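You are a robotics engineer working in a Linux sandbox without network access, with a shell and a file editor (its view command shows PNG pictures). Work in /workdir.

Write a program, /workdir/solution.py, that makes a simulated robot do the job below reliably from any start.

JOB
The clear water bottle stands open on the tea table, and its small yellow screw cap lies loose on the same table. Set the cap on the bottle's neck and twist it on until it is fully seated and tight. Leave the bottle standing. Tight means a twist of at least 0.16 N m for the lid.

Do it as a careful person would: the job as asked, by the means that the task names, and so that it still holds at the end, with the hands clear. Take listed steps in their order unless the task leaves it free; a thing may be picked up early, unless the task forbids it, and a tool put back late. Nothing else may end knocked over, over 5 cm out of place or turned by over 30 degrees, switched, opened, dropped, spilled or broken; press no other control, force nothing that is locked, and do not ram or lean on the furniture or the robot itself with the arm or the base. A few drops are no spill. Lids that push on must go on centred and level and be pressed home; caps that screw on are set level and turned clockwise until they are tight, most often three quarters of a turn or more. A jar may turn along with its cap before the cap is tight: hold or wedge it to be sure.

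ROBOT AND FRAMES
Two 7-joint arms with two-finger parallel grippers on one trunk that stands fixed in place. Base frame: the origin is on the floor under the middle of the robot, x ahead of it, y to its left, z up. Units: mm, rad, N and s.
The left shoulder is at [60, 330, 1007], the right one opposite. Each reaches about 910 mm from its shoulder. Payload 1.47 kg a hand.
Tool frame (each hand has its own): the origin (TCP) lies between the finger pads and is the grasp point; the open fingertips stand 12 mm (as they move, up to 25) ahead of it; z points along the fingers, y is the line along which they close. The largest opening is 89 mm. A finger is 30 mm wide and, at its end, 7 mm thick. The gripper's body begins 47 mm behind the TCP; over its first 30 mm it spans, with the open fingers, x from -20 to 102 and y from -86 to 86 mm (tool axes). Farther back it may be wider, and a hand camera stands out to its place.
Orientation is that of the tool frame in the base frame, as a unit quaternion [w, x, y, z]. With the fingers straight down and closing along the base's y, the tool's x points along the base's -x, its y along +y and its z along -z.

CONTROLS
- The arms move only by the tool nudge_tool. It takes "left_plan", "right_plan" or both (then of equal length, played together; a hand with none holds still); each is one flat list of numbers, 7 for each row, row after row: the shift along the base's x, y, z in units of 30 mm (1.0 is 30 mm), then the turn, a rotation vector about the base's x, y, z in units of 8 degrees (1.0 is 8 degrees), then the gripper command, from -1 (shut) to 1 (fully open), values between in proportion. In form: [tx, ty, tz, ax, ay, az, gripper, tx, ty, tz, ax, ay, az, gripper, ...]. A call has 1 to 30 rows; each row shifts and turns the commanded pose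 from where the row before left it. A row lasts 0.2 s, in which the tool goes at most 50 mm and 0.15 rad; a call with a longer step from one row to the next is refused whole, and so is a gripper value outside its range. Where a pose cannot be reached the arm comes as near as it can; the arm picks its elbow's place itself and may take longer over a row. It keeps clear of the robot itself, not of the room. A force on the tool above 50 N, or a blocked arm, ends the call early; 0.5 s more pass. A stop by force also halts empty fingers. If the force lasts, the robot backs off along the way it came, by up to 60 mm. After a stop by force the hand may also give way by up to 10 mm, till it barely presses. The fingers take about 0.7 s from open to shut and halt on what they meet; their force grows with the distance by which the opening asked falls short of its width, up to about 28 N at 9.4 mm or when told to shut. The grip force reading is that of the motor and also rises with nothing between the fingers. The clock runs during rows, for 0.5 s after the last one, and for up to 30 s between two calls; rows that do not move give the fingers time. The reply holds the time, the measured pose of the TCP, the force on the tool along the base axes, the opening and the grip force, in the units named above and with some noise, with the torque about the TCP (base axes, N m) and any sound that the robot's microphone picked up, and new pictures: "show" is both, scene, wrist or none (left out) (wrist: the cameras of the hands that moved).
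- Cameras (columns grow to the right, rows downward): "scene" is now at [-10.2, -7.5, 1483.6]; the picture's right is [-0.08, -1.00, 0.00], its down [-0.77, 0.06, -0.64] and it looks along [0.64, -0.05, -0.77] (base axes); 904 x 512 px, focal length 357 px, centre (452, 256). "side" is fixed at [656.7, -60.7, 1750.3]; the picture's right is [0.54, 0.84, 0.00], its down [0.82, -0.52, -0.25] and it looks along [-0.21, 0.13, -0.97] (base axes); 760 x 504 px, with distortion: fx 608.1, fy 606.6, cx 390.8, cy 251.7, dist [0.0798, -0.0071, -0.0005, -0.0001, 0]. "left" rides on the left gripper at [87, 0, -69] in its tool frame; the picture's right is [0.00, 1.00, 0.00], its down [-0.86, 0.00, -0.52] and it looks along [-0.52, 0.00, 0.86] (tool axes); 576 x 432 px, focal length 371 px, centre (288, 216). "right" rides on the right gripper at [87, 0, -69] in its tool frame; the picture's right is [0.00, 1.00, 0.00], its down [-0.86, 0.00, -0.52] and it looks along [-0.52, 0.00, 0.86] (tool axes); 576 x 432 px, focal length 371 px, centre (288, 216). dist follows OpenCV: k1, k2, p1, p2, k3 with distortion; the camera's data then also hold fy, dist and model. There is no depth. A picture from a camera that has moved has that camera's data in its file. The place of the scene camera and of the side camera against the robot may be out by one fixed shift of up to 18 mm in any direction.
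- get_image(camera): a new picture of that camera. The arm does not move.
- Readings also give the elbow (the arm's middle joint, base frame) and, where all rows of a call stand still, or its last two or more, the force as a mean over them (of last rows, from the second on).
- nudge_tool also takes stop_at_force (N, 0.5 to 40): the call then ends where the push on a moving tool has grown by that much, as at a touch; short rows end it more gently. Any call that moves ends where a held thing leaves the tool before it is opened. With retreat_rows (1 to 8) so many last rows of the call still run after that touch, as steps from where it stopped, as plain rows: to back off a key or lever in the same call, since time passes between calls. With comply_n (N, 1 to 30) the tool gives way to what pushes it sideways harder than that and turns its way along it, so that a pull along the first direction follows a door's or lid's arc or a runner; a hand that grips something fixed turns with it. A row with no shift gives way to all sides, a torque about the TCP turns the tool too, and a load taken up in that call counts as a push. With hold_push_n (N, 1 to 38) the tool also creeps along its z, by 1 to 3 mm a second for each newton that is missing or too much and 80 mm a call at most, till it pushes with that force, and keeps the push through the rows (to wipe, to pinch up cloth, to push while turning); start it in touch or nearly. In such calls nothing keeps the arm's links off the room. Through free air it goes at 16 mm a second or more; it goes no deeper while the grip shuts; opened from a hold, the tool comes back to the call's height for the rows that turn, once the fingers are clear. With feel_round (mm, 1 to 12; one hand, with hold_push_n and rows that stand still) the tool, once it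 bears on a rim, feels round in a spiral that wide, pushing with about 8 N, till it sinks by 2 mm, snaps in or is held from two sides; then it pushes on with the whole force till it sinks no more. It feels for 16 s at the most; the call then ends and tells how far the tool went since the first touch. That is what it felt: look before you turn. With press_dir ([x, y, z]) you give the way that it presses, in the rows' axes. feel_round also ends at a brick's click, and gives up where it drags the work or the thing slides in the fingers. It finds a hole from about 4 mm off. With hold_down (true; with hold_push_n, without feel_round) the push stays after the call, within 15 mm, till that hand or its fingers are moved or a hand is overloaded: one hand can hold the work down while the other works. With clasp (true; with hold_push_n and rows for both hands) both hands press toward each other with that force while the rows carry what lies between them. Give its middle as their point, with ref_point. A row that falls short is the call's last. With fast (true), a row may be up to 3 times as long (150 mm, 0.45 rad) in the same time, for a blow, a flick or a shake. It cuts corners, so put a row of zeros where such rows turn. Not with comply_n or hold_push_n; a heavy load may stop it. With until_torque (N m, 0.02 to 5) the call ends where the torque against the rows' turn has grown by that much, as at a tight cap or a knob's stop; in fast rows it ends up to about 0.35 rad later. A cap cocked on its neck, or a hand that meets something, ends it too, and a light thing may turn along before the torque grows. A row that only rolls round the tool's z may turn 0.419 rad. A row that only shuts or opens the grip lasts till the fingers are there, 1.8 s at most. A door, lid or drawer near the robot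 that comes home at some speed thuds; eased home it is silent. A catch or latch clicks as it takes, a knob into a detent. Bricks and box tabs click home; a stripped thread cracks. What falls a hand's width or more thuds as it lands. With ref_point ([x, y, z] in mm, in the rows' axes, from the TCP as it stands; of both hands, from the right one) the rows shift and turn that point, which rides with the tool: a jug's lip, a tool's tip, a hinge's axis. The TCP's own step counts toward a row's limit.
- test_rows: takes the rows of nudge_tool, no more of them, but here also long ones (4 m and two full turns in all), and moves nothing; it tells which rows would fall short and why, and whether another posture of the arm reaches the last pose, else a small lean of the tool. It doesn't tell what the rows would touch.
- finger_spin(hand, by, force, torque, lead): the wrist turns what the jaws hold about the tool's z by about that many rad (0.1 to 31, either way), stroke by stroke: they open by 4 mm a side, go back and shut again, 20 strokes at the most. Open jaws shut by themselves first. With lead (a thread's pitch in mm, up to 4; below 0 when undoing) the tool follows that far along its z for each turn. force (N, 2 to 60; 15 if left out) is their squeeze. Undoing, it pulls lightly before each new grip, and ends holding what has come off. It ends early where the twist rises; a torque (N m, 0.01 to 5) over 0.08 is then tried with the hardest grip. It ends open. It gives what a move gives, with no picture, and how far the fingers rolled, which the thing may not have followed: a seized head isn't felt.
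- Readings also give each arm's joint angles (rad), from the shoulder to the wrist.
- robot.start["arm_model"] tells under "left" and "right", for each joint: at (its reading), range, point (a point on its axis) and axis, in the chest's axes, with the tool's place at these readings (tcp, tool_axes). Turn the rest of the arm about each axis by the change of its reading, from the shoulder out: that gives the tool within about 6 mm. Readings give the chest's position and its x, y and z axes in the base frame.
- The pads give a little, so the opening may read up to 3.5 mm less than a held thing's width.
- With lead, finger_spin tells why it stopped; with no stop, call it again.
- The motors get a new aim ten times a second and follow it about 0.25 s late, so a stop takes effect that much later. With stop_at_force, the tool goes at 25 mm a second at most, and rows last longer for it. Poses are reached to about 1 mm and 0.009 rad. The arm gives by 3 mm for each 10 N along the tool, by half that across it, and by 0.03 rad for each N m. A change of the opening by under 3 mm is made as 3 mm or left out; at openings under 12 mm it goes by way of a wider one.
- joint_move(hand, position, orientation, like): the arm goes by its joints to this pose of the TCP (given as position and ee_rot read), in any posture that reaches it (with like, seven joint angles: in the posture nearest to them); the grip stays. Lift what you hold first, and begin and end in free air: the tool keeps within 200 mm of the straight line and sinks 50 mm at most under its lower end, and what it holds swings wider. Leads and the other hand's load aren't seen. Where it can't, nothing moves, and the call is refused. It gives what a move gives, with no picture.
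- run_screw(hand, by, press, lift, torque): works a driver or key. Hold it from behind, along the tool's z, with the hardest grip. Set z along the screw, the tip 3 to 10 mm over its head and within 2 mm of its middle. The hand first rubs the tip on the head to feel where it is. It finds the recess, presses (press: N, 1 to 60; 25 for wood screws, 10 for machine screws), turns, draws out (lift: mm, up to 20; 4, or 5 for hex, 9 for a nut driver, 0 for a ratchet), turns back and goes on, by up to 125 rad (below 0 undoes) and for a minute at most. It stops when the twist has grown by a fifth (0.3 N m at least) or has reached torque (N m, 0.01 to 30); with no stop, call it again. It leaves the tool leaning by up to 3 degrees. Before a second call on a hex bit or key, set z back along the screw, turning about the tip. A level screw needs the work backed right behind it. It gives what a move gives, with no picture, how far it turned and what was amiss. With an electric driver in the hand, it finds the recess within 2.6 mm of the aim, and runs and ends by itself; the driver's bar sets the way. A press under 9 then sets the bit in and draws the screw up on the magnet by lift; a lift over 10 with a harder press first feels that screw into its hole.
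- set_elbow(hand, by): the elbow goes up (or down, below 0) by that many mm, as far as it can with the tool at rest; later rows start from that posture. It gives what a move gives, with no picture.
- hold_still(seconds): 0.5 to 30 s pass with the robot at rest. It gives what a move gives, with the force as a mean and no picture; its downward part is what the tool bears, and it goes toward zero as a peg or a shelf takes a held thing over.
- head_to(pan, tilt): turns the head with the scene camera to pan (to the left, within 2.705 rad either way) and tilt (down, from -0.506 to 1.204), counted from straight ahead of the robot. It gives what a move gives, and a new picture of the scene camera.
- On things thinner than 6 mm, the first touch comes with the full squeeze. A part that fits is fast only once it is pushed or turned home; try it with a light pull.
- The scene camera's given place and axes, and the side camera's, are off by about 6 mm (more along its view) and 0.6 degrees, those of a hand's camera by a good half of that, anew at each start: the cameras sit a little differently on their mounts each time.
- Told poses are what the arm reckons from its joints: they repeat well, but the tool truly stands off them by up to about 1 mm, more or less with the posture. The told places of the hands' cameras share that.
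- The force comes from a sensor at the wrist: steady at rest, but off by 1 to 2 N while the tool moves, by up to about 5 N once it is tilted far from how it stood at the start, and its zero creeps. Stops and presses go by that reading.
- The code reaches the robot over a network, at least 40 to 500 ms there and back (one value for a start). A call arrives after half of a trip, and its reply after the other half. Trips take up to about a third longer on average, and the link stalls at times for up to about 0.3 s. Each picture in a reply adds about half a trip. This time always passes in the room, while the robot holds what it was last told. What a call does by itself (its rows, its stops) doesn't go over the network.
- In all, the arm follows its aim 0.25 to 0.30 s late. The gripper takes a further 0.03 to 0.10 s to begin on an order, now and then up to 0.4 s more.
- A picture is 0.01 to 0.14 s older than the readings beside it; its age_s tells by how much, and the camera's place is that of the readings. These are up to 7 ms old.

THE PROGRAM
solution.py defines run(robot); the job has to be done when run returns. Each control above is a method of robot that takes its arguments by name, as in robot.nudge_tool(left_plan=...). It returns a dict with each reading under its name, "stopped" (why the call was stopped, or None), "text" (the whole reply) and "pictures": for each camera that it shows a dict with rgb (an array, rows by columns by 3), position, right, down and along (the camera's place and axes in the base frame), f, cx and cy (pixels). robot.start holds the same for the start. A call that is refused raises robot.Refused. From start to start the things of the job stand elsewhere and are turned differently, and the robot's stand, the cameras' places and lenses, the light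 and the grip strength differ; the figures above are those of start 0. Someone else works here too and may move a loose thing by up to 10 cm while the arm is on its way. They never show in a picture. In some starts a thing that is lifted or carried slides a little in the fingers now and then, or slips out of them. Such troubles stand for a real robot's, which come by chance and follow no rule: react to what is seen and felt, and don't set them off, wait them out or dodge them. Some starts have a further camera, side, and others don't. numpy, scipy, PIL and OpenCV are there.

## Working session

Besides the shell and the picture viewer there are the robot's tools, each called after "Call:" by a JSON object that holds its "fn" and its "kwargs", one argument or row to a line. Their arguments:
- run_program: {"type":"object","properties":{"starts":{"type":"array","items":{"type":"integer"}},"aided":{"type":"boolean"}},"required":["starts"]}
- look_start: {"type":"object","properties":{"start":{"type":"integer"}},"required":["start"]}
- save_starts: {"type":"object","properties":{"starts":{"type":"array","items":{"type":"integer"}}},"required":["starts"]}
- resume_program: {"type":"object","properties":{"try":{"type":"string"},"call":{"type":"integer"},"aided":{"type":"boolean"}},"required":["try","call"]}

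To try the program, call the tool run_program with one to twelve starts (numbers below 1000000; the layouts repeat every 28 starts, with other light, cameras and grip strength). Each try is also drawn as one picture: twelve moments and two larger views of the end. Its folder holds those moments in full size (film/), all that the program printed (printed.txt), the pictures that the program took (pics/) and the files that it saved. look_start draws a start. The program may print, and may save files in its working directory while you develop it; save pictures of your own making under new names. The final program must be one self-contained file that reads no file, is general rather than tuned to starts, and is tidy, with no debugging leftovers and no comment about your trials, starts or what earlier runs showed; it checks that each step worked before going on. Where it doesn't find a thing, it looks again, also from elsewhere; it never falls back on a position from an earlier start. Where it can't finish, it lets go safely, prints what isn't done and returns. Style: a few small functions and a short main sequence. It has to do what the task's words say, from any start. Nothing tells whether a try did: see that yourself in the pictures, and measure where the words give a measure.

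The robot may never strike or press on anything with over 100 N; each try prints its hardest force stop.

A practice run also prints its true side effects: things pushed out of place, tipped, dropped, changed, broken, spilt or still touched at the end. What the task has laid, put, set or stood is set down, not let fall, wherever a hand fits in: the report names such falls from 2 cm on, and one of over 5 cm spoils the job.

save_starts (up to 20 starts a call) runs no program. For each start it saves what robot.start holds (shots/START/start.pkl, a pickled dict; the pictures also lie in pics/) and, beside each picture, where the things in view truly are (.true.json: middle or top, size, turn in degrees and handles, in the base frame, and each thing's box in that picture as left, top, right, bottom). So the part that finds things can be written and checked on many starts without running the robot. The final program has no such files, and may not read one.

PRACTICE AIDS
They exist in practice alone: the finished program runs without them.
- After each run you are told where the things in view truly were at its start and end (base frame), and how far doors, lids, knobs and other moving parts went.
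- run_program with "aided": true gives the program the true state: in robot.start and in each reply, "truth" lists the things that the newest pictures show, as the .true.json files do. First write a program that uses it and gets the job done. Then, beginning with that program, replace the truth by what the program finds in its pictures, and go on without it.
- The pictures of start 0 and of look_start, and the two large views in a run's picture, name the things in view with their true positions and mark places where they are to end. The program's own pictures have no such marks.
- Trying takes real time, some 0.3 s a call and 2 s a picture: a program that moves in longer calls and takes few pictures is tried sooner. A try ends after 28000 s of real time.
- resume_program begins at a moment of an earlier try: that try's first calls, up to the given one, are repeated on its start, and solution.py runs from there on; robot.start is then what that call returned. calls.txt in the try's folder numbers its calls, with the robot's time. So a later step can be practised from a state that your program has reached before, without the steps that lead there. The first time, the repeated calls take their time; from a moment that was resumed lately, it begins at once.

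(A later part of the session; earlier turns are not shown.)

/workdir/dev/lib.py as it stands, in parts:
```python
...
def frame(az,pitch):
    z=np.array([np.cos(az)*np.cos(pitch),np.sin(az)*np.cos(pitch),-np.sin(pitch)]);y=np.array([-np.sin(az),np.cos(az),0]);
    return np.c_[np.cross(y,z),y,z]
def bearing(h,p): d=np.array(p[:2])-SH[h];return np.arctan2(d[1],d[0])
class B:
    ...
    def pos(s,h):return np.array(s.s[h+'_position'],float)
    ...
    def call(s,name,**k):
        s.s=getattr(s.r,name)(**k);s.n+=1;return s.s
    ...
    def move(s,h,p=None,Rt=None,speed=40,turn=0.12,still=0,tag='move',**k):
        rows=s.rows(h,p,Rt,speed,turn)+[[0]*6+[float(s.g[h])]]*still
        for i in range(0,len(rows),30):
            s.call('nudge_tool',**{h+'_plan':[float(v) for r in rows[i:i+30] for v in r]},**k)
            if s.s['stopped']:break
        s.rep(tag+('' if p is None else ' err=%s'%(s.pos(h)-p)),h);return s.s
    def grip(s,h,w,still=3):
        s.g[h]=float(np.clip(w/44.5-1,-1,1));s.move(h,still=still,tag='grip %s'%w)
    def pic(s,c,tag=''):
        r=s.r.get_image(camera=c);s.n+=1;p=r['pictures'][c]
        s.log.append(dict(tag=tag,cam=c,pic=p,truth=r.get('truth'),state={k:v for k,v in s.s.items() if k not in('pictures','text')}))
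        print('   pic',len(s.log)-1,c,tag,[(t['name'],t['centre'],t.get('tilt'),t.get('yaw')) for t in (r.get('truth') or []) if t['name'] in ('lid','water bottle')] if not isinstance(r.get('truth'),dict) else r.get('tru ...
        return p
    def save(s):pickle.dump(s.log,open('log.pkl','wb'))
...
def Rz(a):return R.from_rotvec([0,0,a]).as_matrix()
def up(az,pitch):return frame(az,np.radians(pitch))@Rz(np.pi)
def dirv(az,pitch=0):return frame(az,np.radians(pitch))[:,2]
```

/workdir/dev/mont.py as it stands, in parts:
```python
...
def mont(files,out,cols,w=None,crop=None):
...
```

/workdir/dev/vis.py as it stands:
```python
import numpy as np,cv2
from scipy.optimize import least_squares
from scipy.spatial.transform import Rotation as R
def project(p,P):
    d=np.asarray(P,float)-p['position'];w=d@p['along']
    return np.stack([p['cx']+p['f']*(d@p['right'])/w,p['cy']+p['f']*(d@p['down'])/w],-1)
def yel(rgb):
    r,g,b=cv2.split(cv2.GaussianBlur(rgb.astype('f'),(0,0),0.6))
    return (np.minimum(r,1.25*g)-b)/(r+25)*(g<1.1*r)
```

View /workdir/dev/m.png

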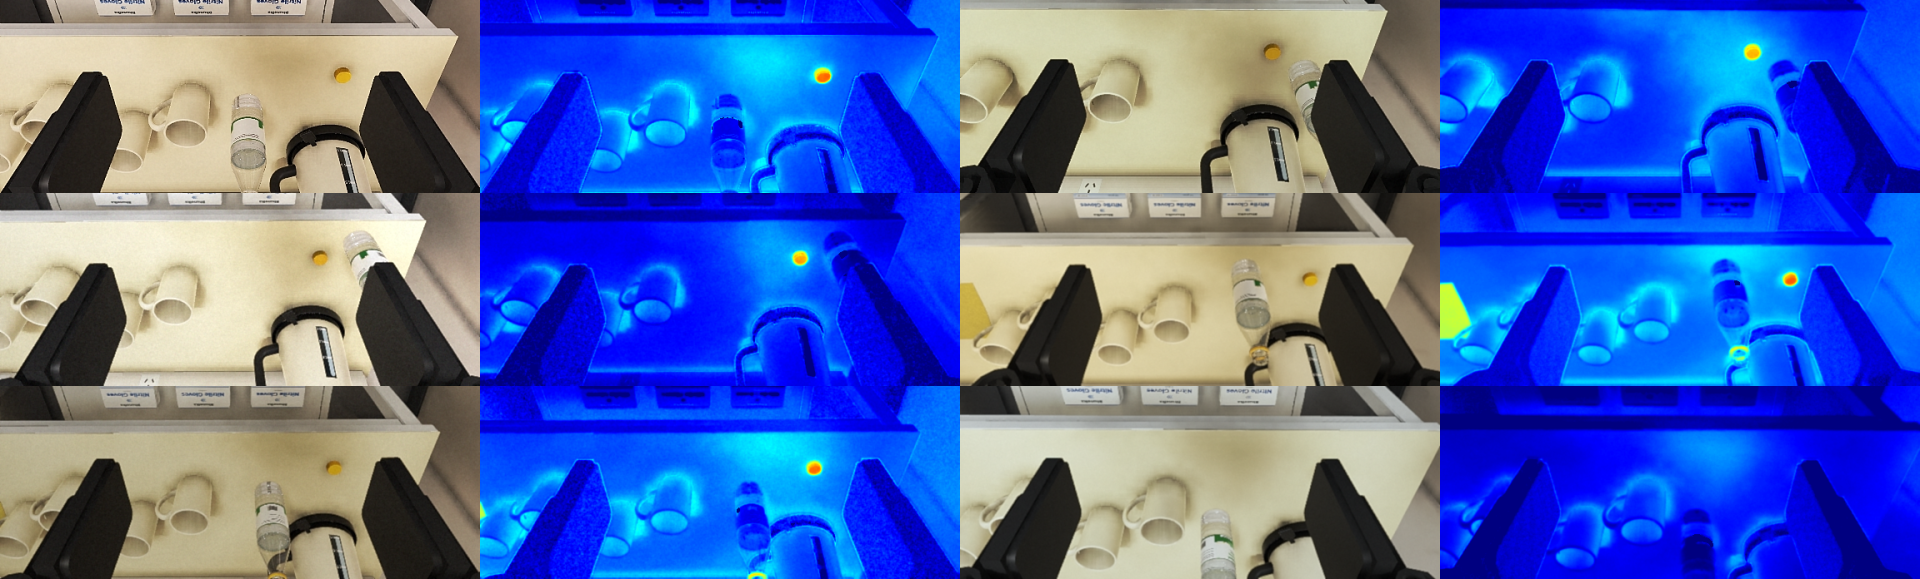

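```bash
cd /workdir; cat >> dev/vis.py <<'E'
A=np.linspace(0,2*np.pi,90,endpoint=False)
def lathe(prof):return np.array([[r*np.cos(a),r*np.sin(a),z] for r,z in prof for a in A])
def blobs(p,thr=0.5,up=3):
    y=cv2.resize(yel(p['rgb']),None,fx=up,fy=up,interpolation=cv2.INTER_LINEAR)
    cs,_=cv2.findContours((y>thr).astype('uint8'),cv2.RETR_EXTERNAL,cv2.CHAIN_APPROX_NONE)
    return [(c[:,0]+.5)/up-.5 for c in cs if cv2.contourArea(c)>8*up*up]
def nearest(p,P,thr=0.5):
    u=project(p,P);return min(blobs(p,thr),key=lambda c:np.linalg.norm(c.mean(0)-u)-0.3*np.ptp(c[:,0]))
def resid(p,c,pts,centre,span):
    d=project(p,centre-[0,0,10])-project(p,centre);a=np.arctan2(d[1],d[0])+np.radians(np.linspace(-span,span,25))
    n=np.array([np.cos(a),np.sin(a)])
    return (project(p,pts)@n).max(0)-(c@n).max(0)
E
python3 - <<'E'
import sys,pickle;sys.path.insert(0,'dev')
from vis import *;from mont import mont
np.set_printoptions(precision=2,suppress=True,linewidth=200)
L4=pickle.load(open('runs/004_start0/log.pkl','rb'));L5=pickle.load(open('runs/005_start0/log.pkl','rb'))
ims=[]
def draw(p,c,pts):
    u=c.mean(0);s=max(np.ptp(c[:,0])*.8,20);k=200/s
    M=np.array([[k,0,200-k*u[0]],[0,k,200-k*u[1]]]);im=cv2.warpAffine(p['rgb'][...,::-1],M,(400,400),flags=cv2.INTER_CUBIC)
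    for q in c:cv2.circle(im,tuple(((q-u)*k+200).round().astype(int)),0,(255,0,0))
    h=cv2.convexHull(((project(p,pts)-u)*k+200).round().astype('int32'));cv2.polylines(im,[h],True,(0,0,255));ims.append(im)
# cap: joint fit of place and size
V=[(L4[i]['pic'],nearest(L4[i]['pic'],[670,50,806])) for i in (17,19,20,21,23)]
def cap(x):return lathe([(x[3],0),(x[3],x[4]-1.5),(x[3]-.45,x[4]-.45),(x[3]-1.5,x[4])])+x[:3]
r=least_squares(lambda x:np.concatenate([resid(p,c,cap(x)*1,x[:3],172)-x[5] for p,c in V]),[670,50,800,16,13,0],loss='soft_l1',f_scale=.3);print('cap',r.x,r.fun.std())
for p,c in V:
    q=least_squares(lambda x:resid(p,c,cap(np.r_[x,r.x[3:]]),x,172)-r.x[5],r.x[:3]);print(q.x,q.fun.std())
for p,c in V[1:4]:draw(p,c,cap(r.x))
def ring(x):return lathe([(x[3],0),(x[3],3)])+x[:3]
for V,g in (([(L4[i]['pic'],nearest(L4[i]['pic'],[708,-49,1001])) for i in (1,3,4)],[708,-49,999]),([(L5[i]['pic'],nearest(L5[i]['pic'],[605,120,998])) for i in (2,3)],[605,120,999])):
  r=least_squares(lambda x:np.concatenate([resid(p,c,ring(x),x[:3],90) for p,c in V]),g+[16],loss='soft_l1',f_scale=.3);print('ring',r.x,r.fun.std())
  for p,c in V:
    q=least_squares(lambda x:resid(p,c,ring(np.r_[x,r.x[3:]]),x,90),r.x[:3]);print(q.x,q.fun.std());draw(p,c,ring(r.x))
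mont(ims,'dev/m.png',4,400)
E
```

```text
cap [673.03  47.57 798.12  15.73  13.42   1.04] 0.5439649742844661
[671.35  48.28 799.27] 0.23612765177978212
[672.53  48.02 799.26] 0.22002931959481023
[673.23  47.8  798.  ] 0.13679397646994004
[672.97  47.65 797.88] 0.3164364789927245
[672.92  47.21 798.37] 0.2783850641773701
ring [706.79 -47.59 999.45  15.84] 1.2336729029664337
[710.34 -45.74 996.2 ] 0.22133840896558166
[708.05 -46.86 998.79] 0.22647770001540837
[ 705.03  -48.59 1000.19] 0.6134654358798267
ring [609.71 120.27 995.63  15.13] 0.612200962370013
[609.71 120.34 995.62] 0.5430127006450784
[610.12 120.43 994.95] 0.6434411624690157
```

View /workdir/dev/m.png

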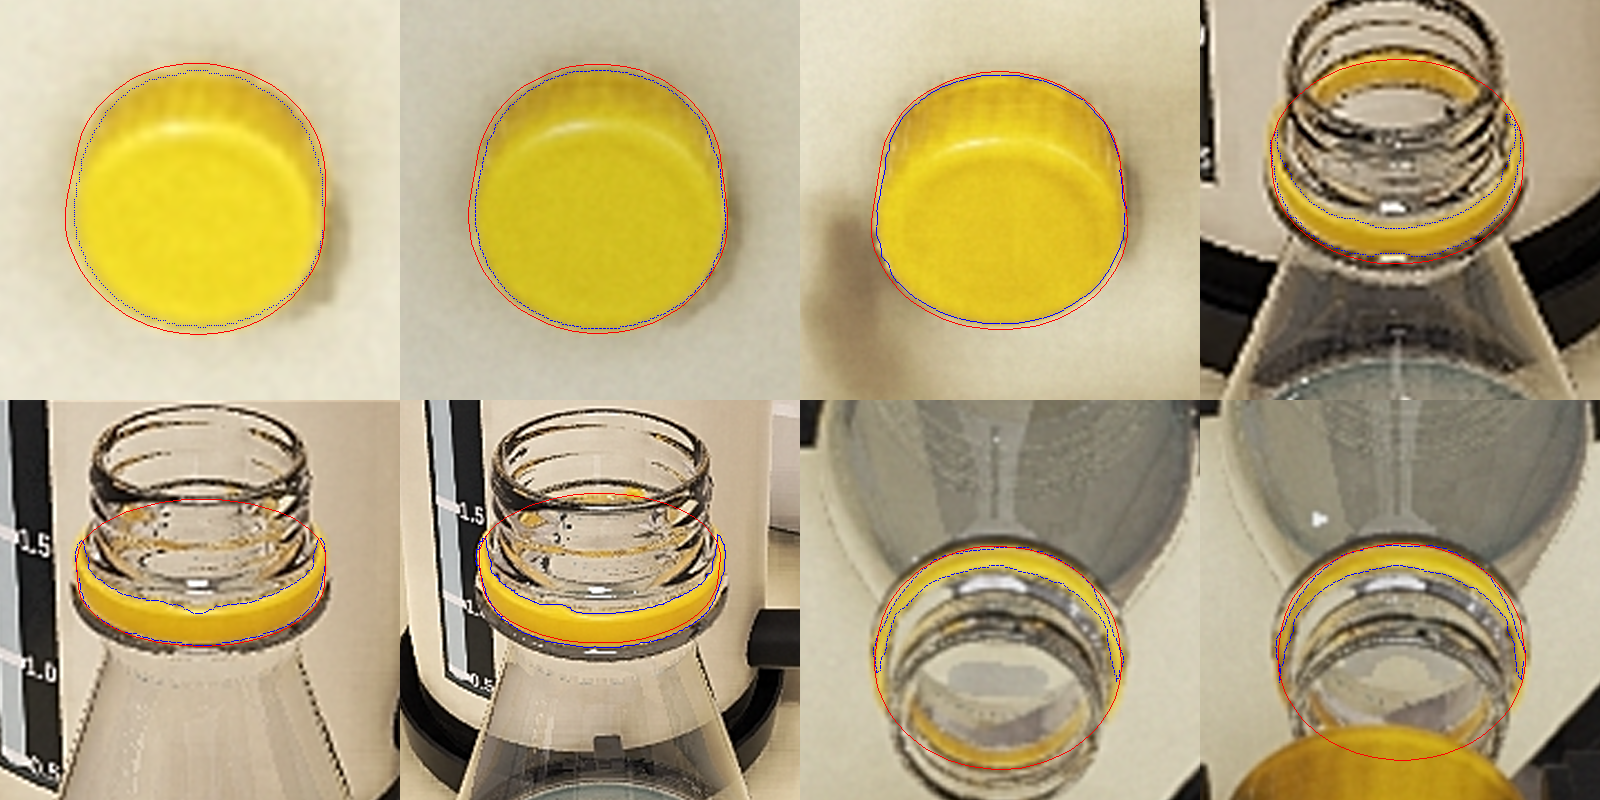

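```bash
cd /workdir; cat > solution.py <<'E'
import sys;sys.path.insert(0,'/workdir/dev')
from lib import *
from vis import *
def run(robot):
    b=B(robot)
    try: go(b,robot)
    finally: b.save()
RING=lathe([(15.5,0),(15.5,3)])
def ringxy(p,g,z):
    c=nearest(p,[*g,z]);return least_squares(lambda x:resid(p,c,RING+[*x,z],np.array([*x,z]),80),g,loss='soft_l1',f_scale=.3).x
def go(b,robot):
    bot=np.array([708,-49,932.])
    b.move('left',[400,130,1220],frame(0,np.pi/2));b.pic('left','survey')
    az=bearing('right',bot)
    b.move('right',[450,-220,1200],frame(.26,np.pi/2)@Rz(1.7))
    b.move('right',[470,-170,1190],up(.26,60))
    b.move('right',[470,-170,1180],up(.26,17));b.pic('right','survey')
    b.move('left',[400,300,1170],frame(0,np.pi/2))
    b.move('right',bot-dirv(az,25)*130,up(az,25));b.pic('right')
    b.move('right',bot,up(az,25),speed=15);b.grip('right',0);b.pic('right')
    b.move('right',bot+[0,0,22],speed=8)
    b.move('right',[615,-140,954],speed=15)
    b.move('right',[615,-140,920],speed=4,stop_at_force=5)
    cap=np.array([670,50,806.]);Rt=frame(0.2,np.pi/2)
    b.move('left',[*cap[:2],900],Rt);b.grip('left',42)
    b.move('left',[*cap[:2],840],Rt);b.pic('left')
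    b.move('left',[*cap[:2],810],speed=3,stop_at_force=3);b.pic('left')
    b.move('left',b.pos('left')+[0,0,1.5],still=1)
    b.grip('left',0);b.pic('left','ref')
    b.move('left',[640,70,1070],speed=25);b.pic('left')
    w=np.array([605,120,932.]);az=bearing('right',w)
    b.move('right',b.pos('right')+[0,0,15],speed=8)
    b.move('left',[600,110,1100],speed=25)
    b.move('right',w+[0,0,15],up(az,25),speed=15)
    b.move('right',w-[0,0,15],speed=3,stop_at_force=5);b.grip('right',89)
    b.move('right',w-[0,0,52],up(az,3),speed=15,turn=.06);b.grip('right',0)
    E=[]
    for a in (2.2+np.pi-1.6,2.2-1.6):
        for k in (.5,1):
            Rt=frame(a,np.pi/2)
            if k==.5: Rt=frame(1.8 if a>3 else 2.2,np.pi/2)
            b.move('left',np.array([*w[:2],1075]),Rt,turn=.14)
        E.append(ringxy(b.pic('left','neck'),w[:2],999.5));print(E[-1])
    c=np.r_[np.mean(E,0),0];print('NECK',c)
    for d in [(0,0),(.7,0),(1.4,0),(2.1,0),(-.7,0),(-1.4,0),(-2.1,0),(0,.7),(0,1.4),(0,2.1),(0,-.7),(0,-1.4),(0,-2.1),(0,0)]:
        t=c+[*d,1042]
        b.move('left',t,Rt,still=1,tag='AT %s'%(d,));b.pic('left')
        b.move('left',t*[1,1,0]+[0,0,1024],speed=1.2,stop_at_force=3,tag='DOWN');print('REL',d,b.pos('left')-c);b.pic('left')
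        b.move('left',b.pos('left')*[1,1,0]+[0,0,1042],speed=5,tag='UP')
E
```

```text
(no output)
```

Call:
{"fn": "run_program", "kwargs": {
  "starts": [28],
  "aided": true
}}

```text
start 28: the program ran to its end; ended at 147 s after 109 calls; force stops 0; side effects: water bottle is still touched; water bottle/cap is still touched; picture: runs/008_start28/film.png
truly, at the start (base frame, mm): water bottle middle [708.0, -49.0, 906.0], turned -85.0 degrees
truly, at the end (base frame, mm): water bottle middle [605.0, 120.0, 907.0], turned -67.0 degrees; lid middle [604.0, 119.0, 1023.0], turned 23.0 degrees; kettle switch middle [813.0, -7.0, 838.0], turned to 0.0 degrees (shut 0.0, open 14.0); kettle lid middle [911.0, 45.0, 1015.0], turned to -0.0 degrees (shut 0.0, open 82.0); kettle middle [910.0, 17.0, 914.0], turned -90.0 degrees; kettle base middle [910.0, 48.0, 811.0], turned -90.0 degrees; mug middle [730.0, -270.0, 847.0], turned -90.0 degrees
truly, parts that move: kettle switch turns from 0 (shut) to 14 (open) degrees: 0 at the start, 0 to 0 on the way, 0 at the end; kettle lid turns from 0 (shut) to 82 (open) degrees: -0 at the start, -0 to -0 on the way, -0 at the end
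w lies on the row's line, as far along as the tool got
REL (0, -1.4) [   0.12   -2.18 1038.6 ]
   pic 33 left  [('water bottle', [605.0, 120.0, 907.0], 0, -67.0), ('lid', [604.0, 118.0, 1020.0], 0, 23.0)]
[99] t=136.2 UP err=[ 0.2  0.4 -0.3] left p=[604.9, 118.1, 1041.7] z=[-0.  0. -1.] F=[0.0, 0.0, -0.1] T=[0.0, 0.01, 0.01] w=31.4 ff=28.1 q=[0.909, 0.482, -0.756, 1.309, 0.325, 1.477, -2.356] stop=None
[100] t=137.4 AT (0, -2.1) err=[ 0.32  0.42 -0.2 ] left p=[604.9, 118.2, 1041.8] z=[-0.  0. -1.] F=[0.1, 0.3, 0.2] T=[-0.05, 0.02, 0.01] w=31.4 ff=28.0 q=[0.908, 0.482, -0.754, 1.309, 0.323, 1.477, -2.365] stop=None
   pic 34 left  [('water bottle', [605.0, 120.0, 907.0], 0, -67.0), ('lid', [604.0, 118.0, 1023.0], 0, 23.0)]
[102] t=139.9 DOWN err=[ 0.02  0.22 14.3 ] left p=[604.6, 118.0, 1038.3] z=[-0.  0. -1.] F=[-0.1, 0.1, 0.5] T=[0.0, 0.0, 0.0] w=31.4 ff=27.8 q=[0.909, 0.48, -0.75, 1.321, 0.319, 1.466, -2.363] stop=stopped in row 7 (left hand): the force on the tool changed by as much as was asked; the commanded pose now lies on the row's line, as far along as the tool got
REL (0, -2.1) [   0.02   -1.88 1038.3 ]
   pic 35 left  [('water bottle', [605.0, 120.0, 907.0], 0, -67.0), ('lid', [604.0, 118.0, 1020.0], 0, 23.0)]
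[104] t=141.4 UP err=[-0.2  0.1 -0.3] left p=[604.4, 118.1, 1041.7] z=[-0.  0. -1.] F=[0.2, 0.3, -0.2] T=[-0.04, 0.03, 0.0] w=31.4 ff=28.3 q=[0.906, 0.478, -0.749, 1.312, 0.319, 1.475, -2.361] stop=None
[105] t=142.6 AT (0, 0) err=[ 0.42 -0.58  0.8 ] left p=[605.0, 119.3, 1042.8] z=[-0.   -0.01 -1.  ] F=[0.0, 0.4, 0.3] T=[-0.06, -0.01, 0.0] w=31.4 ff=27.4 q=[0.904, 0.473, -0.749, 1.318, 0.323, 1.47, -2.367] stop=None
   pic 36 left  [('water bottle', [605.0, 120.0, 907.0], 0, -67.0), ('lid', [604.0, 119.0, 1024.0], 0, 23.0)]
[107] t=145.2 DOWN err=[ 0.62 -0.28 14.5 ] left p=[605.2, 119.6, 1038.5] z=[-0.   -0.01 -1.  ] F=[0.0, 0.3, 0.5] T=[-0.04, 0.01, -0.01] w=31.4 ff=28.1 q=[0.904, 0.473, -0.745, 1.33, 0.321, 1.457, -2.367] stop=stopped in row 7 (left hand): the force on the tool changed by as much as was asked; the commanded pose now lies on the row's line, as far along as the tool got
REL (0, 0) [   0.62   -0.28 1038.5 ]
   pic 37 left  [('water bottle', [605.0, 120.0, 907.0], 0, -67.0), ('lid', [604.0, 119.0, 1020.0], 0, 23.0)]
[109] t=146.5 UP err=[ 0.1  0.  -0.2] left p=[605.3, 119.6, 1041.8] z=[-0.   -0.01 -1.  ] F=[-0.4, -0.2, -0.4] T=[0.03, -0.06, 0.0] w=31.4 ff=27.6 q=[0.901, 0.471, -0.744, 1.321, 0.321, 1.466, -2.367] stop=None
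```

```bash
cd /workdir; cat runs/008_start28/printed.txt | sed 's/water bottle/B/g; s/stop=None//; s/z=\[[^]]*\]//; s/T=\[[^]]*\]//; s/err=\[[^]]*\]//' | cut -c1-170 | awk '/AT \(/{s=1} !s{print} /REL/{printf "%s",$0; getline; print}' | grep -v "move  left"
```

```text
   pic 0 left survey [('B', [708.0, -49.0, 906.0], 0, -85.0)]
[3] t=5.0 move  right p=[449.9, -221.3, 1199.7]  F=[0.0, 0.0, 0.0]  w=88.8 ff=0.0 q=[0.763, -0.168, -0.422, 1.525, -0.066, 1.768, -1.37] 
[4] t=8.4 move  right p=[468.9, -169.5, 1190.9]  F=[0.7, -0.5, 0.4]  w=88.8 ff=0.0 q=[0.517, -0.49, -0.077, 2.059, -0.148, 1.061, 0.225] 
[5] t=10.7 move  right p=[470.7, -171.0, 1179.7]  F=[1.3, -0.8, 0.6]  w=88.8 ff=0.1 q=[0.145, -0.759, 0.126, 2.742, -0.417, -0.133, 0.487] 
   pic 1 right survey [('B', [708.0, -49.0, 906.0], 0, -85.0)]
[8] t=15.1 move  right p=[600.7, -96.0, 987.2]  F=[0.6, -0.9, 0.3]  w=88.8 ff=0.2 q=[-0.394, 0.267, 0.922, 2.457, 0.3, -0.66, -0.391] 
   pic 2 right  [('B', [708.0, -49.0, 906.0], 0, -85.0), ('lid', [670.0, 50.0, 806.0], 0, 0.0)]
[10] t=18.1 move  right p=[707.5, -48.6, 932.0]  F=[0.9, -1.0, 0.5]  w=88.8 ff=0.0 q=[-0.054, 0.702, 0.677, 1.967, 0.424, -0.646, -0.695] 
[11] t=20.1 grip 0 right p=[707.3, -48.7, 932.4]  F=[0.6, -0.5, 0.5]  w=59.9 ff=27.8 q=[-0.066, 0.707, 0.686, 1.972, 0.4, -0.654, -0.686] 
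   pic 3 right  [('B', [708.0, -48.0, 907.0], 0, -84.0), ('lid', [670.0, 50.0, 806.0], 0, 0.0)]
[13] t=21.8 move  right p=[708.2, -50.0, 953.2]  F=[1.0, -1.2, -3.9]  w=59.9 ff=27.3 q=[-0.058, 0.648, 0.674, 1.972, 0.442, -0.606, -0.695] 
[14] t=24.6 move  right p=[614.1, -139.5, 954.8]  F=[1.0, -1.0, -3.7]  w=59.9 ff=27.0 q=[-0.545, 0.41, 0.939, 2.48, 0.129, -0.738, -0.426] 
[15] t=27.0 move  right p=[615.2, -140.1, 932.4]  F=[1.1, -0.8, -2.3]  w=59.9 ff=27.6 q=[-0.492, 0.492, 0.887, 2.471, 0.122, -0.799, -0.466] stop=stopped in row 8 (right 
[17] t=32.2 grip 42 left p=[669.3, 50.3, 899.1]  F=[0.3, -0.1, -0.1]  w=41.4 ff=0.0 q=[0.796, 0.885, -0.667, 1.077, 0.515, 1.332, -2.744] 
   pic 4 left  [('B', [616.0, -140.0, 907.0], 1, -84.0), ('lid', [670.0, 50.0, 806.0], 0, 0.0)]
   pic 5 left  [('B', [616.0, -140.0, 907.0], 1, -84.0), ('lid', [670.0, 50.0, 806.0], 0, 0.0)]
[23] t=39.5 grip 0 left p=[670.9, 50.0, 825.6]  F=[0.1, 0.7, 0.0]  w=31.4 ff=28.1 q=[0.808, 0.96, -0.644, 1.166, 0.56, 1.183, -2.775] 
   pic 6 left ref [('B', [616.0, -140.0, 907.0], 1, -84.0), ('lid', [670.0, 50.0, 807.0], 0, 0.0)]
   pic 7 left  [('B', [616.0, -140.0, 907.0], 1, -84.0), ('lid', [638.0, 70.0, 1050.0], 0, 0.0)]
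[27] t=44.3 move  right p=[615.0, -140.4, 947.5]  F=[0.7, -1.1, -4.1]  w=59.9 ff=27.4 q=[-0.522, 0.435, 0.913, 2.477, 0.122, -0.756, -0.433] 
[29] t=50.3 move  right p=[604.9, 120.8, 947.8]  F=[0.5, -1.2, -4.5]  w=59.9 ff=27.7 q=[0.202, 0.679, 0.719, 1.96, 0.473, -0.625, -0.75] 
[30] t=52.7 move  right p=[604.3, 120.6, 932.5]  F=[0.3, -0.7, -2.9]  w=59.9 ff=27.1 q=[0.199, 0.721, 0.717, 1.962, 0.433, -0.658, -0.735] stop=stopped in row 8 (right ha
[31] t=54.5 grip 89 right p=[604.3, 120.7, 932.5]  F=[0.2, -1.3, -0.2]  w=88.8 ff=0.1 q=[0.201, 0.721, 0.717, 1.96, 0.435, -0.658, -0.735] 
[32] t=56.8 move  right p=[605.4, 119.4, 880.5]  F=[0.3, -1.5, -0.2]  w=88.8 ff=0.1 q=[0.182, 1.169, 0.698, 1.831, -0.131, -1.168, -0.592] 
[33] t=58.8 grip 0 right p=[604.7, 119.7, 880.1]  F=[0.3, -1.2, -0.3]  w=59.6 ff=28.0 q=[0.183, 1.169, 0.696, 1.831, -0.133, -1.169, -0.593] 
   pic 8 left neck [('B', [605.0, 120.0, 907.0], 0, -68.0), ('lid', [606.0, 120.0, 1056.0], 0, -157.0)]
[608.69 120.75]
   pic 9 left neck [('B', [605.0, 120.0, 907.0], 0, -68.0), ('lid', [604.0, 119.0, 1056.0], 0, 23.0)]
[600.46 119.  ]
NECK [604.58 119.88   0.  ]
REL (0, 0) [   0.12    0.02 1039.  ]   pic 11 left  [('B', [605.0, 120.0, 907.0], 0, -68.0), ('lid', [604.0, 119.0, 1020.0], 0, 23.0)]
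REL (0.7, 0) [   1.02   -0.38 1038.5 ]   pic 13 left  [('B', [605.0, 120.0, 907.0], 0, -68.0), ('lid', [605.0, 119.0, 1020.0], 0, 23.0)]
REL (1.4, 0) [   1.12    0.62 1032.2 ]   pic 15 left  [('B', [605.0, 120.0, 907.0], 0, -68.0), ('lid', [605.0, 120.0, 1013.0], 0, 23.0)]
REL (2.1, 0) [   2.32    0.62 1032.2 ]   pic 17 left  [('B', [605.0, 120.0, 907.0], 0, -67.0), ('lid', [606.0, 120.0, 1013.0], 0, 23.0)]
REL (-0.7, 0) [  -1.38   -0.28 1038.6 ]   pic 19 left  [('B', [605.0, 120.0, 907.0], 0, -67.0), ('lid', [602.0, 119.0, 1020.0], 0, 23.0)]
REL (-1.4, 0) [  -1.18    0.12 1038.6 ]   pic 21 left  [('B', [605.0, 120.0, 907.0], 0, -67.0), ('lid', [603.0, 120.0, 1020.0], 0, 23.0)]
REL (-2.1, 0) [  -1.68   -0.08 1038.8 ]   pic 23 left  [('B', [605.0, 120.0, 907.0], 0, -67.0), ('lid', [602.0, 119.0, 1020.0], 1, 23.0)]
REL (0, 0.7) [   0.32    0.42 1038.4 ]   pic 25 left  [('B', [605.0, 120.0, 907.0], 0, -67.0), ('lid', [604.0, 120.0, 1020.0], 0, 23.0)]
REL (0, 1.4) [   0.22    1.12 1038.7 ]   pic 27 left  [('B', [605.0, 120.0, 907.0], 0, -67.0), ('lid', [604.0, 121.0, 1020.0], 0, 23.0)]
REL (0, 2.1) [  -0.28    2.42 1038.7 ]   pic 29 left  [('B', [605.0, 120.0, 907.0], 0, -67.0), ('lid', [604.0, 122.0, 1020.0], 0, 23.0)]
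REL (0, -0.7) [   0.12   -1.28 1038.7 ]   pic 31 left  [('B', [605.0, 120.0, 907.0], 0, -67.0), ('lid', [604.0, 118.0, 1020.0], 0, 23.0)]
REL (0, -1.4) [   0.12   -2.18 1038.6 ]   pic 33 left  [('B', [605.0, 120.0, 907.0], 0, -67.0), ('lid', [604.0, 118.0, 1020.0], 0, 23.0)]
REL (0, -2.1) [   0.02   -1.88 1038.3 ]   pic 35 left  [('B', [605.0, 120.0, 907.0], 0, -67.0), ('lid', [604.0, 118.0, 1020.0], 0, 23.0)]
REL (0, 0) [   0.62   -0.28 1038.5 ]   pic 37 left  [('B', [605.0, 120.0, 907.0], 0, -67.0), ('lid', [604.0, 119.0, 1020.0], 0, 23.0)]
```

```bash
cd /workdir; python3 - <<'E'
import sys,pickle;sys.path.insert(0,'dev')
from vis import *;from mont import mont
from lib import *
L=pickle.load(open('runs/008_start28/log.pkl','rb'))
CAP=lathe([(15.75,0),(15.75,11.9),(15.3,12.95),(14.25,13.4)]);RING=lathe([(15.5,0),(15.5,3)])
ims=[]
def draw(p,cs,ptss):
    u=np.array([288,265]);k=2.2
    M=np.array([[k,0,150-k*u[0]],[0,k,200-k*u[1]]]);im=cv2.warpAffine(p['rgb'][...,::-1],M,(300,460),flags=cv2.INTER_CUBIC)
    for c in cs:
      for q in c:cv2.circle(im,tuple(((q-u)*k+[150,200]).round().astype(int)),0,(255,0,0))
    for pts in ptss:
      h=cv2.convexHull(((project(p,pts)-u)*k+[150,200]).round().astype('int32'));cv2.polylines(im,[h],True,(0,0,255))
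    ims.append(im)
for i in list(range(4,24)):
    l=L[i];p=l['pic'];T=np.array(l['state']['left_position']);w,x,y,z=l['state']['left_ee_rot'];Rt=R.from_quat([x,y,z,w]).as_matrix()
    g=T-[0,0,25] if i>4 else np.array([670,50,800.])
    c=nearest(p,g+[0,0,7])
    q=least_squares(lambda x:resid(p,c,CAP+x,x,172)-1,g,loss='soft_l1',f_scale=.3)
    q2=least_squares(lambda x:resid(p,c,CAP+[*x[:2],g[2]],g,172)-x[2],[*g[:2],1],loss='soft_l1',f_scale=.3)
    s='%d z%.1f cap3 %s rms %.2f | cap2 %s b %.2f'%(i,T[2],Rt.T@(q.x-T),q.fun.std(),(Rt.T@(np.r_[q2.x[:2],g[2]]-T))[:2],q2.x[2]);cs=[c];ps=[CAP+q.x]
    if i>=8:
        N=np.array([604.6,119.9,999.5]);u=project(p,N+Rt[:,0]*15)
        r=min(blobs(p),key=lambda c:np.linalg.norm(c-u,axis=1).min()-.1*min(np.ptp(c[:,0]),60))
        f=least_squares(lambda x:resid(p,r,RING+[*x,999.5],N,70),N[:2],loss='soft_l1',f_scale=.3)
        s+=' ring %s %.2f  off3 %s off2 %s'%(f.x,f.fun.std(),q.x[:2]-f.x,q2.x[:2]-f.x);cs.append(r);ps.append(RING+[*f.x,999.5])
    print(s)
    if i in(6,7,8,9,10,11,13,15,17,19,21,23):draw(p,cs,ps)
mont(ims,'dev/m.png',6,300)
E
```

```text
4 z839.9 cap3 [ 1.68  1.05 45.01] rms 0.34 | cap2 [5.71 0.99] b 3.25
5 z824.1 cap3 [ 1.78  1.61 29.57] rms 0.38 | cap2 [5.98 1.52] b 3.63
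6 z825.6 cap3 [ 1.82  1.89 31.27] rms 0.45 | cap2 [7.47 1.76] b 4.57
7 z1068.9 cap3 [ 1.21  2.14 31.48] rms 0.82 | cap2 [7.05 1.98] b 4.61
8 z1075.3 cap3 [-1.25  1.92 34.35] rms 2.08 | cap2 [7.18 1.73] b 6.21 ring [608.7  120.81] 0.75  off3 [-3.48 -3.35] off2 [3.38 1.55]
9 z1074.8 cap3 [ 2.02  2.06 31.4 ] rms 0.69 | cap2 [7.8  1.93] b 4.68 ring [600.45 118.96] 1.14  off3 [1.82 1.49] off2 [-2.9 -1.9]
10 z1042.0 cap3 [14.48  1.54 21.96] rms 4.56 | cap2 [11.77  1.47] b -1.30 ring [599.93 118.77] 1.30  off3 [-8.92 -6.11] off2 [-6.66 -4.64]
11 z1039.0 cap3 [12.93  1.46 23.74] rms 4.06 | cap2 [11.81  1.43] b 0.07 ring [599.95 118.55] 1.38  off3 [-6.77 -4.8 ] off2 [-5.83 -4.19]
12 z1041.9 cap3 [15.36  1.53 21.45] rms 4.78 | cap2 [12.28  1.53] b -1.48 ring [600.14 118.84] 1.27  off3 [-8.95 -6.23] off2 [-6.4  -4.52]
13 z1038.5 cap3 [13.59  2.02 22.15] rms 4.30 | cap2 [11.23  2.11] b -0.99 ring [600.05 118.81] 1.43  off3 [-6.88 -5.26] off2 [-4.99 -3.86]
14 z1041.8 cap3 [16.16  2.06 20.2 ] rms 5.05 | cap2 [12.22  2.06] b -2.01 ring [600.15 118.8 ] 1.40  off3 [-9.23 -6.76] off2 [-5.98 -4.55]
15 z1032.2 cap3 [10.23  1.78 25.22] rms 3.01 | cap2 [10.52  1.73] b 1.21 ring [599.6  118.64] 1.49  off3 [-3.28 -2.35] off2 [-3.49 -2.55]
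16 z1042.4 cap3 [19.05  2.12 18.26] rms 5.92 | cap2 [13.58  2.08] b -3.28 ring [599.93 118.54] 1.48  off3 [-9.9  -7.28] off2 [-5.41 -4.18]
17 z1032.2 cap3 [10.04  1.94 24.83] rms 2.96 | cap2 [9.97 1.87] b 0.97 ring [600.78 118.87] 1.44  off3 [-3.36 -2.42] off2 [-3.26 -2.44]
18 z1042.1 cap3 [14.38  1.17 21.63] rms 4.80 | cap2 [11.42  1.26] b -1.06 ring [600.46 118.64] 1.31  off3 [-8.98 -5.39] off2 [-6.6  -3.63]
19 z1038.6 cap3 [10.18  1.71 24.84] rms 3.49 | cap2 [9.99 1.72] b 0.97 ring [600.11 118.95] 1.20  off3 [-6.34 -3.63] off2 [-6.19 -3.51]
20 z1041.8 cap3 [14.11  1.36 21.83] rms 4.43 | cap2 [11.33  1.45] b -0.93 ring [600.2 118.6] 1.30  off3 [-9.06 -5.63] off2 [-6.81 -3.99]
21 z1038.6 cap3 [10.92  1.26 23.97] rms 3.62 | cap2 [10.    1.28] b 0.40 ring [600.45 118.91] 1.27  off3 [-6.81 -3.94] off2 [-6.06 -3.4 ]
22 z1042.1 cap3 [11.9   1.67 23.44] rms 4.23 | cap2 [10.57  1.71] b 0.15 ring [600.32 118.88] 1.17  off3 [-8.55 -4.93] off2 [-7.46 -4.16]
23 z1038.8 cap3 [10.46  1.51 24.99] rms 3.35 | cap2 [10.49  1.49] b 1.05 ring [600.11 118.72] 1.21  off3 [-6.44 -3.69] off2 [-6.46 -3.73]
```

View /workdir/dev/m.png

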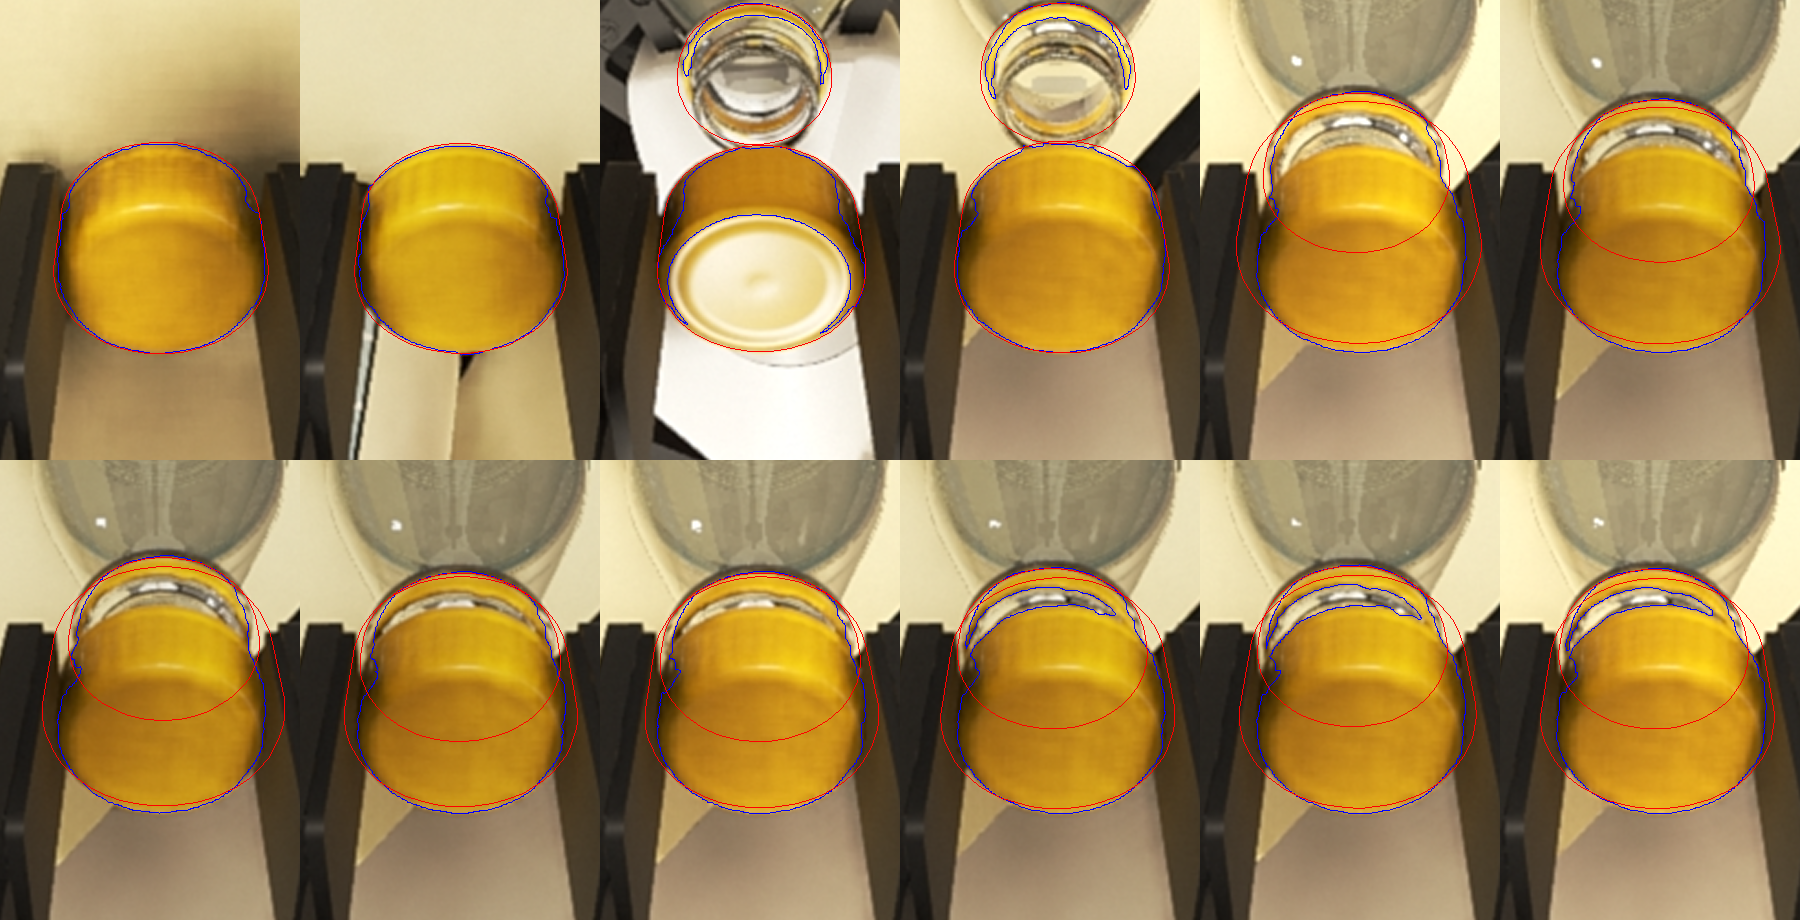

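```bash
cd /workdir; grep -n "DOWN" runs/008_start28/printed.txt | sed -n 3p | cut -c1-100; cat > solution.py <<'E'
import sys;sys.path.insert(0,'/workdir/dev')
from lib import *
from vis import *
def run(robot):
    b=B(robot)
    try: go(b,robot)
    finally: b.save()
def go(b,robot):
    b.grip('left',50);b.pic('left')
    c=np.array([604.6,119.9,1032.5])
    for a in (2.0,3.6,5.2):
        b.move('left',c,frame(a,np.pi/2),turn=.14);b.pic('left')
    b.grip('left',0);b.pic('left')
    tot=0
    for i in range(30):
        st=20 if tot<200 else 8
        b.call('nudge_tool',left_plan=[0,0,-3*st/360/30/4,0,0,-st/8/4,-1]*4+[0,0,0,0,0,0,-1]*3);tot+=st
        s=b.s;tr=robot.get_image(camera='left')['truth'] if i%2 or tot>240 else []
        print(tot,s['left_position'],s['left_joint angles'][6],'L',s['left_ft_torque'][2],s['left_contact_force'],'R',s['right_ft_torque'][2],[(t['centre'],t['yaw']) for t in tr if t['name'] in('lid','water bottle')],[l for l in s['text'].split('\n') if 'sound' in l or 'heard' in l or 'short' in l])
        if abs(s['left_ft_torque'][2])>0.6 or s['left_joint angles'][6]<-2.95:break
    b.pic('left')
E
```

```text
57:[52] t=87.7 DOWN err=[-0.28  0.62  8.2 ] left p=[605.7, 120.5, 1032.2] z=[ 0.  0. -1.] F=[1.0, 0.
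```

Call:
{"fn": "resume_program", "kwargs": {
  "try": "runs/008_start28",
  "call": 52,
  "aided": true
}}

```text
start 28: the program ran to its end; ended at 151 s after 41 calls; force stops 0; side effects: water bottle is still touched; water bottle/cap is still touched; picture: runs/009_start28/film.png
truly, at the start (base frame, mm): water bottle middle [708.0, -49.0, 906.0], turned -85.0 degrees
truly, at the end (base frame, mm): water bottle middle [606.0, 120.0, 908.0], turned -69.0 degrees; lid middle [605.0, 120.0, 1012.0], turned 111.0 degrees; kettle switch middle [813.0, -7.0, 838.0], turned to 0.0 degrees (shut 0.0, open 14.0); kettle lid middle [911.0, 45.0, 1015.0], turned to -0.0 degrees (shut 0.0, open 82.0); kettle middle [910.0, 17.0, 914.0], turned -90.0 degrees; kettle base middle [910.0, 48.0, 811.0], turned -90.0 degrees; mug middle [730.0, -270.0, 847.0], turned -90.0 degrees
truly, parts that move: kettle switch turns from 0 (shut) to 14 (open) degrees: 0 at the start, 0 to 0 on the way, 0 at the end; kettle lid turns from 0 (shut) to 82 (open) degrees: -0 at the start, -0 to -0 on the way, -0 at the end
-68.0), ('lid', [605.0, 120.0, 1013.0], 0, 23.0)]
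[9] t=102.7 grip 0 left p=[605.1, 119.8, 1031.9] z=[ 0. -0. -1.] F=[0.0, 0.5, 0.0] T=[-0.09, -0.01, 0.03] w=31.1 ff=28.0 q=[1.213, 0.899, -1.524, 1.306, 0.909, 1.693, 1.936] stop=None
   pic 4 left  [('water bottle', [605.0, 120.0, 907.0], 0, -68.0), ('lid', [605.0, 120.0, 1013.0], 0, 22.0)]
20 [605.2, 120.1, 1031.7] 1.604 L 0.03 [0.8, 0.0, -0.1] R 0.19 [] []
40 [605.0, 119.9, 1031.5] 1.271 L -0.02 [2.0, 0.1, -0.1] R 0.22 [([605.0, 120.0, 907.0], -68.0), ([605.0, 120.0, 1013.0], -18.0)] []
60 [605.3, 120.0, 1031.4] 0.944 L 0.04 [1.1, -1.3, -0.1] R 0.18 [] []
80 [604.8, 119.5, 1031.2] 0.616 L 0.02 [1.3, -0.3, -0.3] R 0.22 [([605.0, 120.0, 907.0], -68.0), ([605.0, 120.0, 1012.0], -58.0)] []
100 [605.2, 120.0, 1030.8] 0.279 L 0.0 [0.9, -1.9, 0.1] R 0.23 [] []
120 [605.2, 120.1, 1030.5] -0.042 L 0.02 [0.9, -1.6, 0.0] R 0.2 [([605.0, 121.0, 907.0], -68.0), ([605.0, 120.0, 1012.0], -99.0)] []
140 [605.1, 119.8, 1030.4] -0.363 L 0.01 [0.2, -1.9, 0.0] R 0.22 [] []
160 [605.0, 119.6, 1031.0] -0.682 L 0.04 [-0.3, -0.9, -1.9] R 0.2 [([605.0, 121.0, 908.0], -68.0), ([604.0, 120.0, 1013.0], -140.0)] []
180 [604.5, 120.1, 1031.5] -1.012 L 0.04 [0.5, -0.8, -2.9] R 0.18 [] []
200 [604.9, 120.4, 1031.6] -1.328 L 0.04 [-0.7, -0.9, -3.0] R 0.19 [([606.0, 121.0, 908.0], -68.0), ([605.0, 121.0, 1012.0], 180.0)] []
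208 [604.8, 120.2, 1031.6] -1.471 L 0.04 [-0.3, -0.1, -3.7] R 0.19 [] []
216 [605.0, 120.2, 1031.4] -1.597 L 0.04 [-0.6, -0.2, -3.1] R 0.18 [([606.0, 120.0, 908.0], -68.0), ([605.0, 121.0, 1012.0], 162.0)] []
224 [604.6, 120.3, 1031.5] -1.724 L 0.04 [0.5, -0.1, -3.0] R 0.18 [] []
232 [604.9, 120.1, 1031.5] -1.85 L 0.03 [0.1, -0.1, -3.0] R 0.19 [([606.0, 120.0, 908.0], -68.0), ([605.0, 121.0, 1012.0], 145.0)] []
240 [604.5, 120.3, 1031.4] -1.983 L 0.07 [-0.1, -0.4, -3.0] R 0.14 [] []
248 [605.1, 119.6, 1031.2] -2.121 L 0.1 [0.3, -0.2, -2.9] R 0.12 [([605.0, 120.0, 908.0], -68.0), ([605.0, 120.0, 1011.0], 130.0)] []
256 [605.0, 120.0, 1031.2] -2.25 L 0.19 [0.6, -0.2, -3.8] R 0.0 [([605.0, 120.0, 908.0], -68.0), ([605.0, 121.0, 1012.0], 122.0)] []
264 [605.3, 120.1, 1031.3] -2.374 L 0.3 [0.0, 0.0, -4.2] R -0.07 [([606.0, 120.0, 908.0], -68.0), ([605.0, 121.0, 1012.0], 115.0)] []
272 [605.3, 119.8, 1031.5] -2.496 L 0.64 [0.4, -0.5, -4.1] R -0.44 [([606.0, 120.0, 908.0], -69.0), ([605.0, 120.0, 1012.0], 111.0)] []
   pic 5 left  [('water bottle', [606.0, 120.0, 908.0], 0, -69.0), ('lid', [605.0, 120.0, 1012.0], 0, 111.0)]
```

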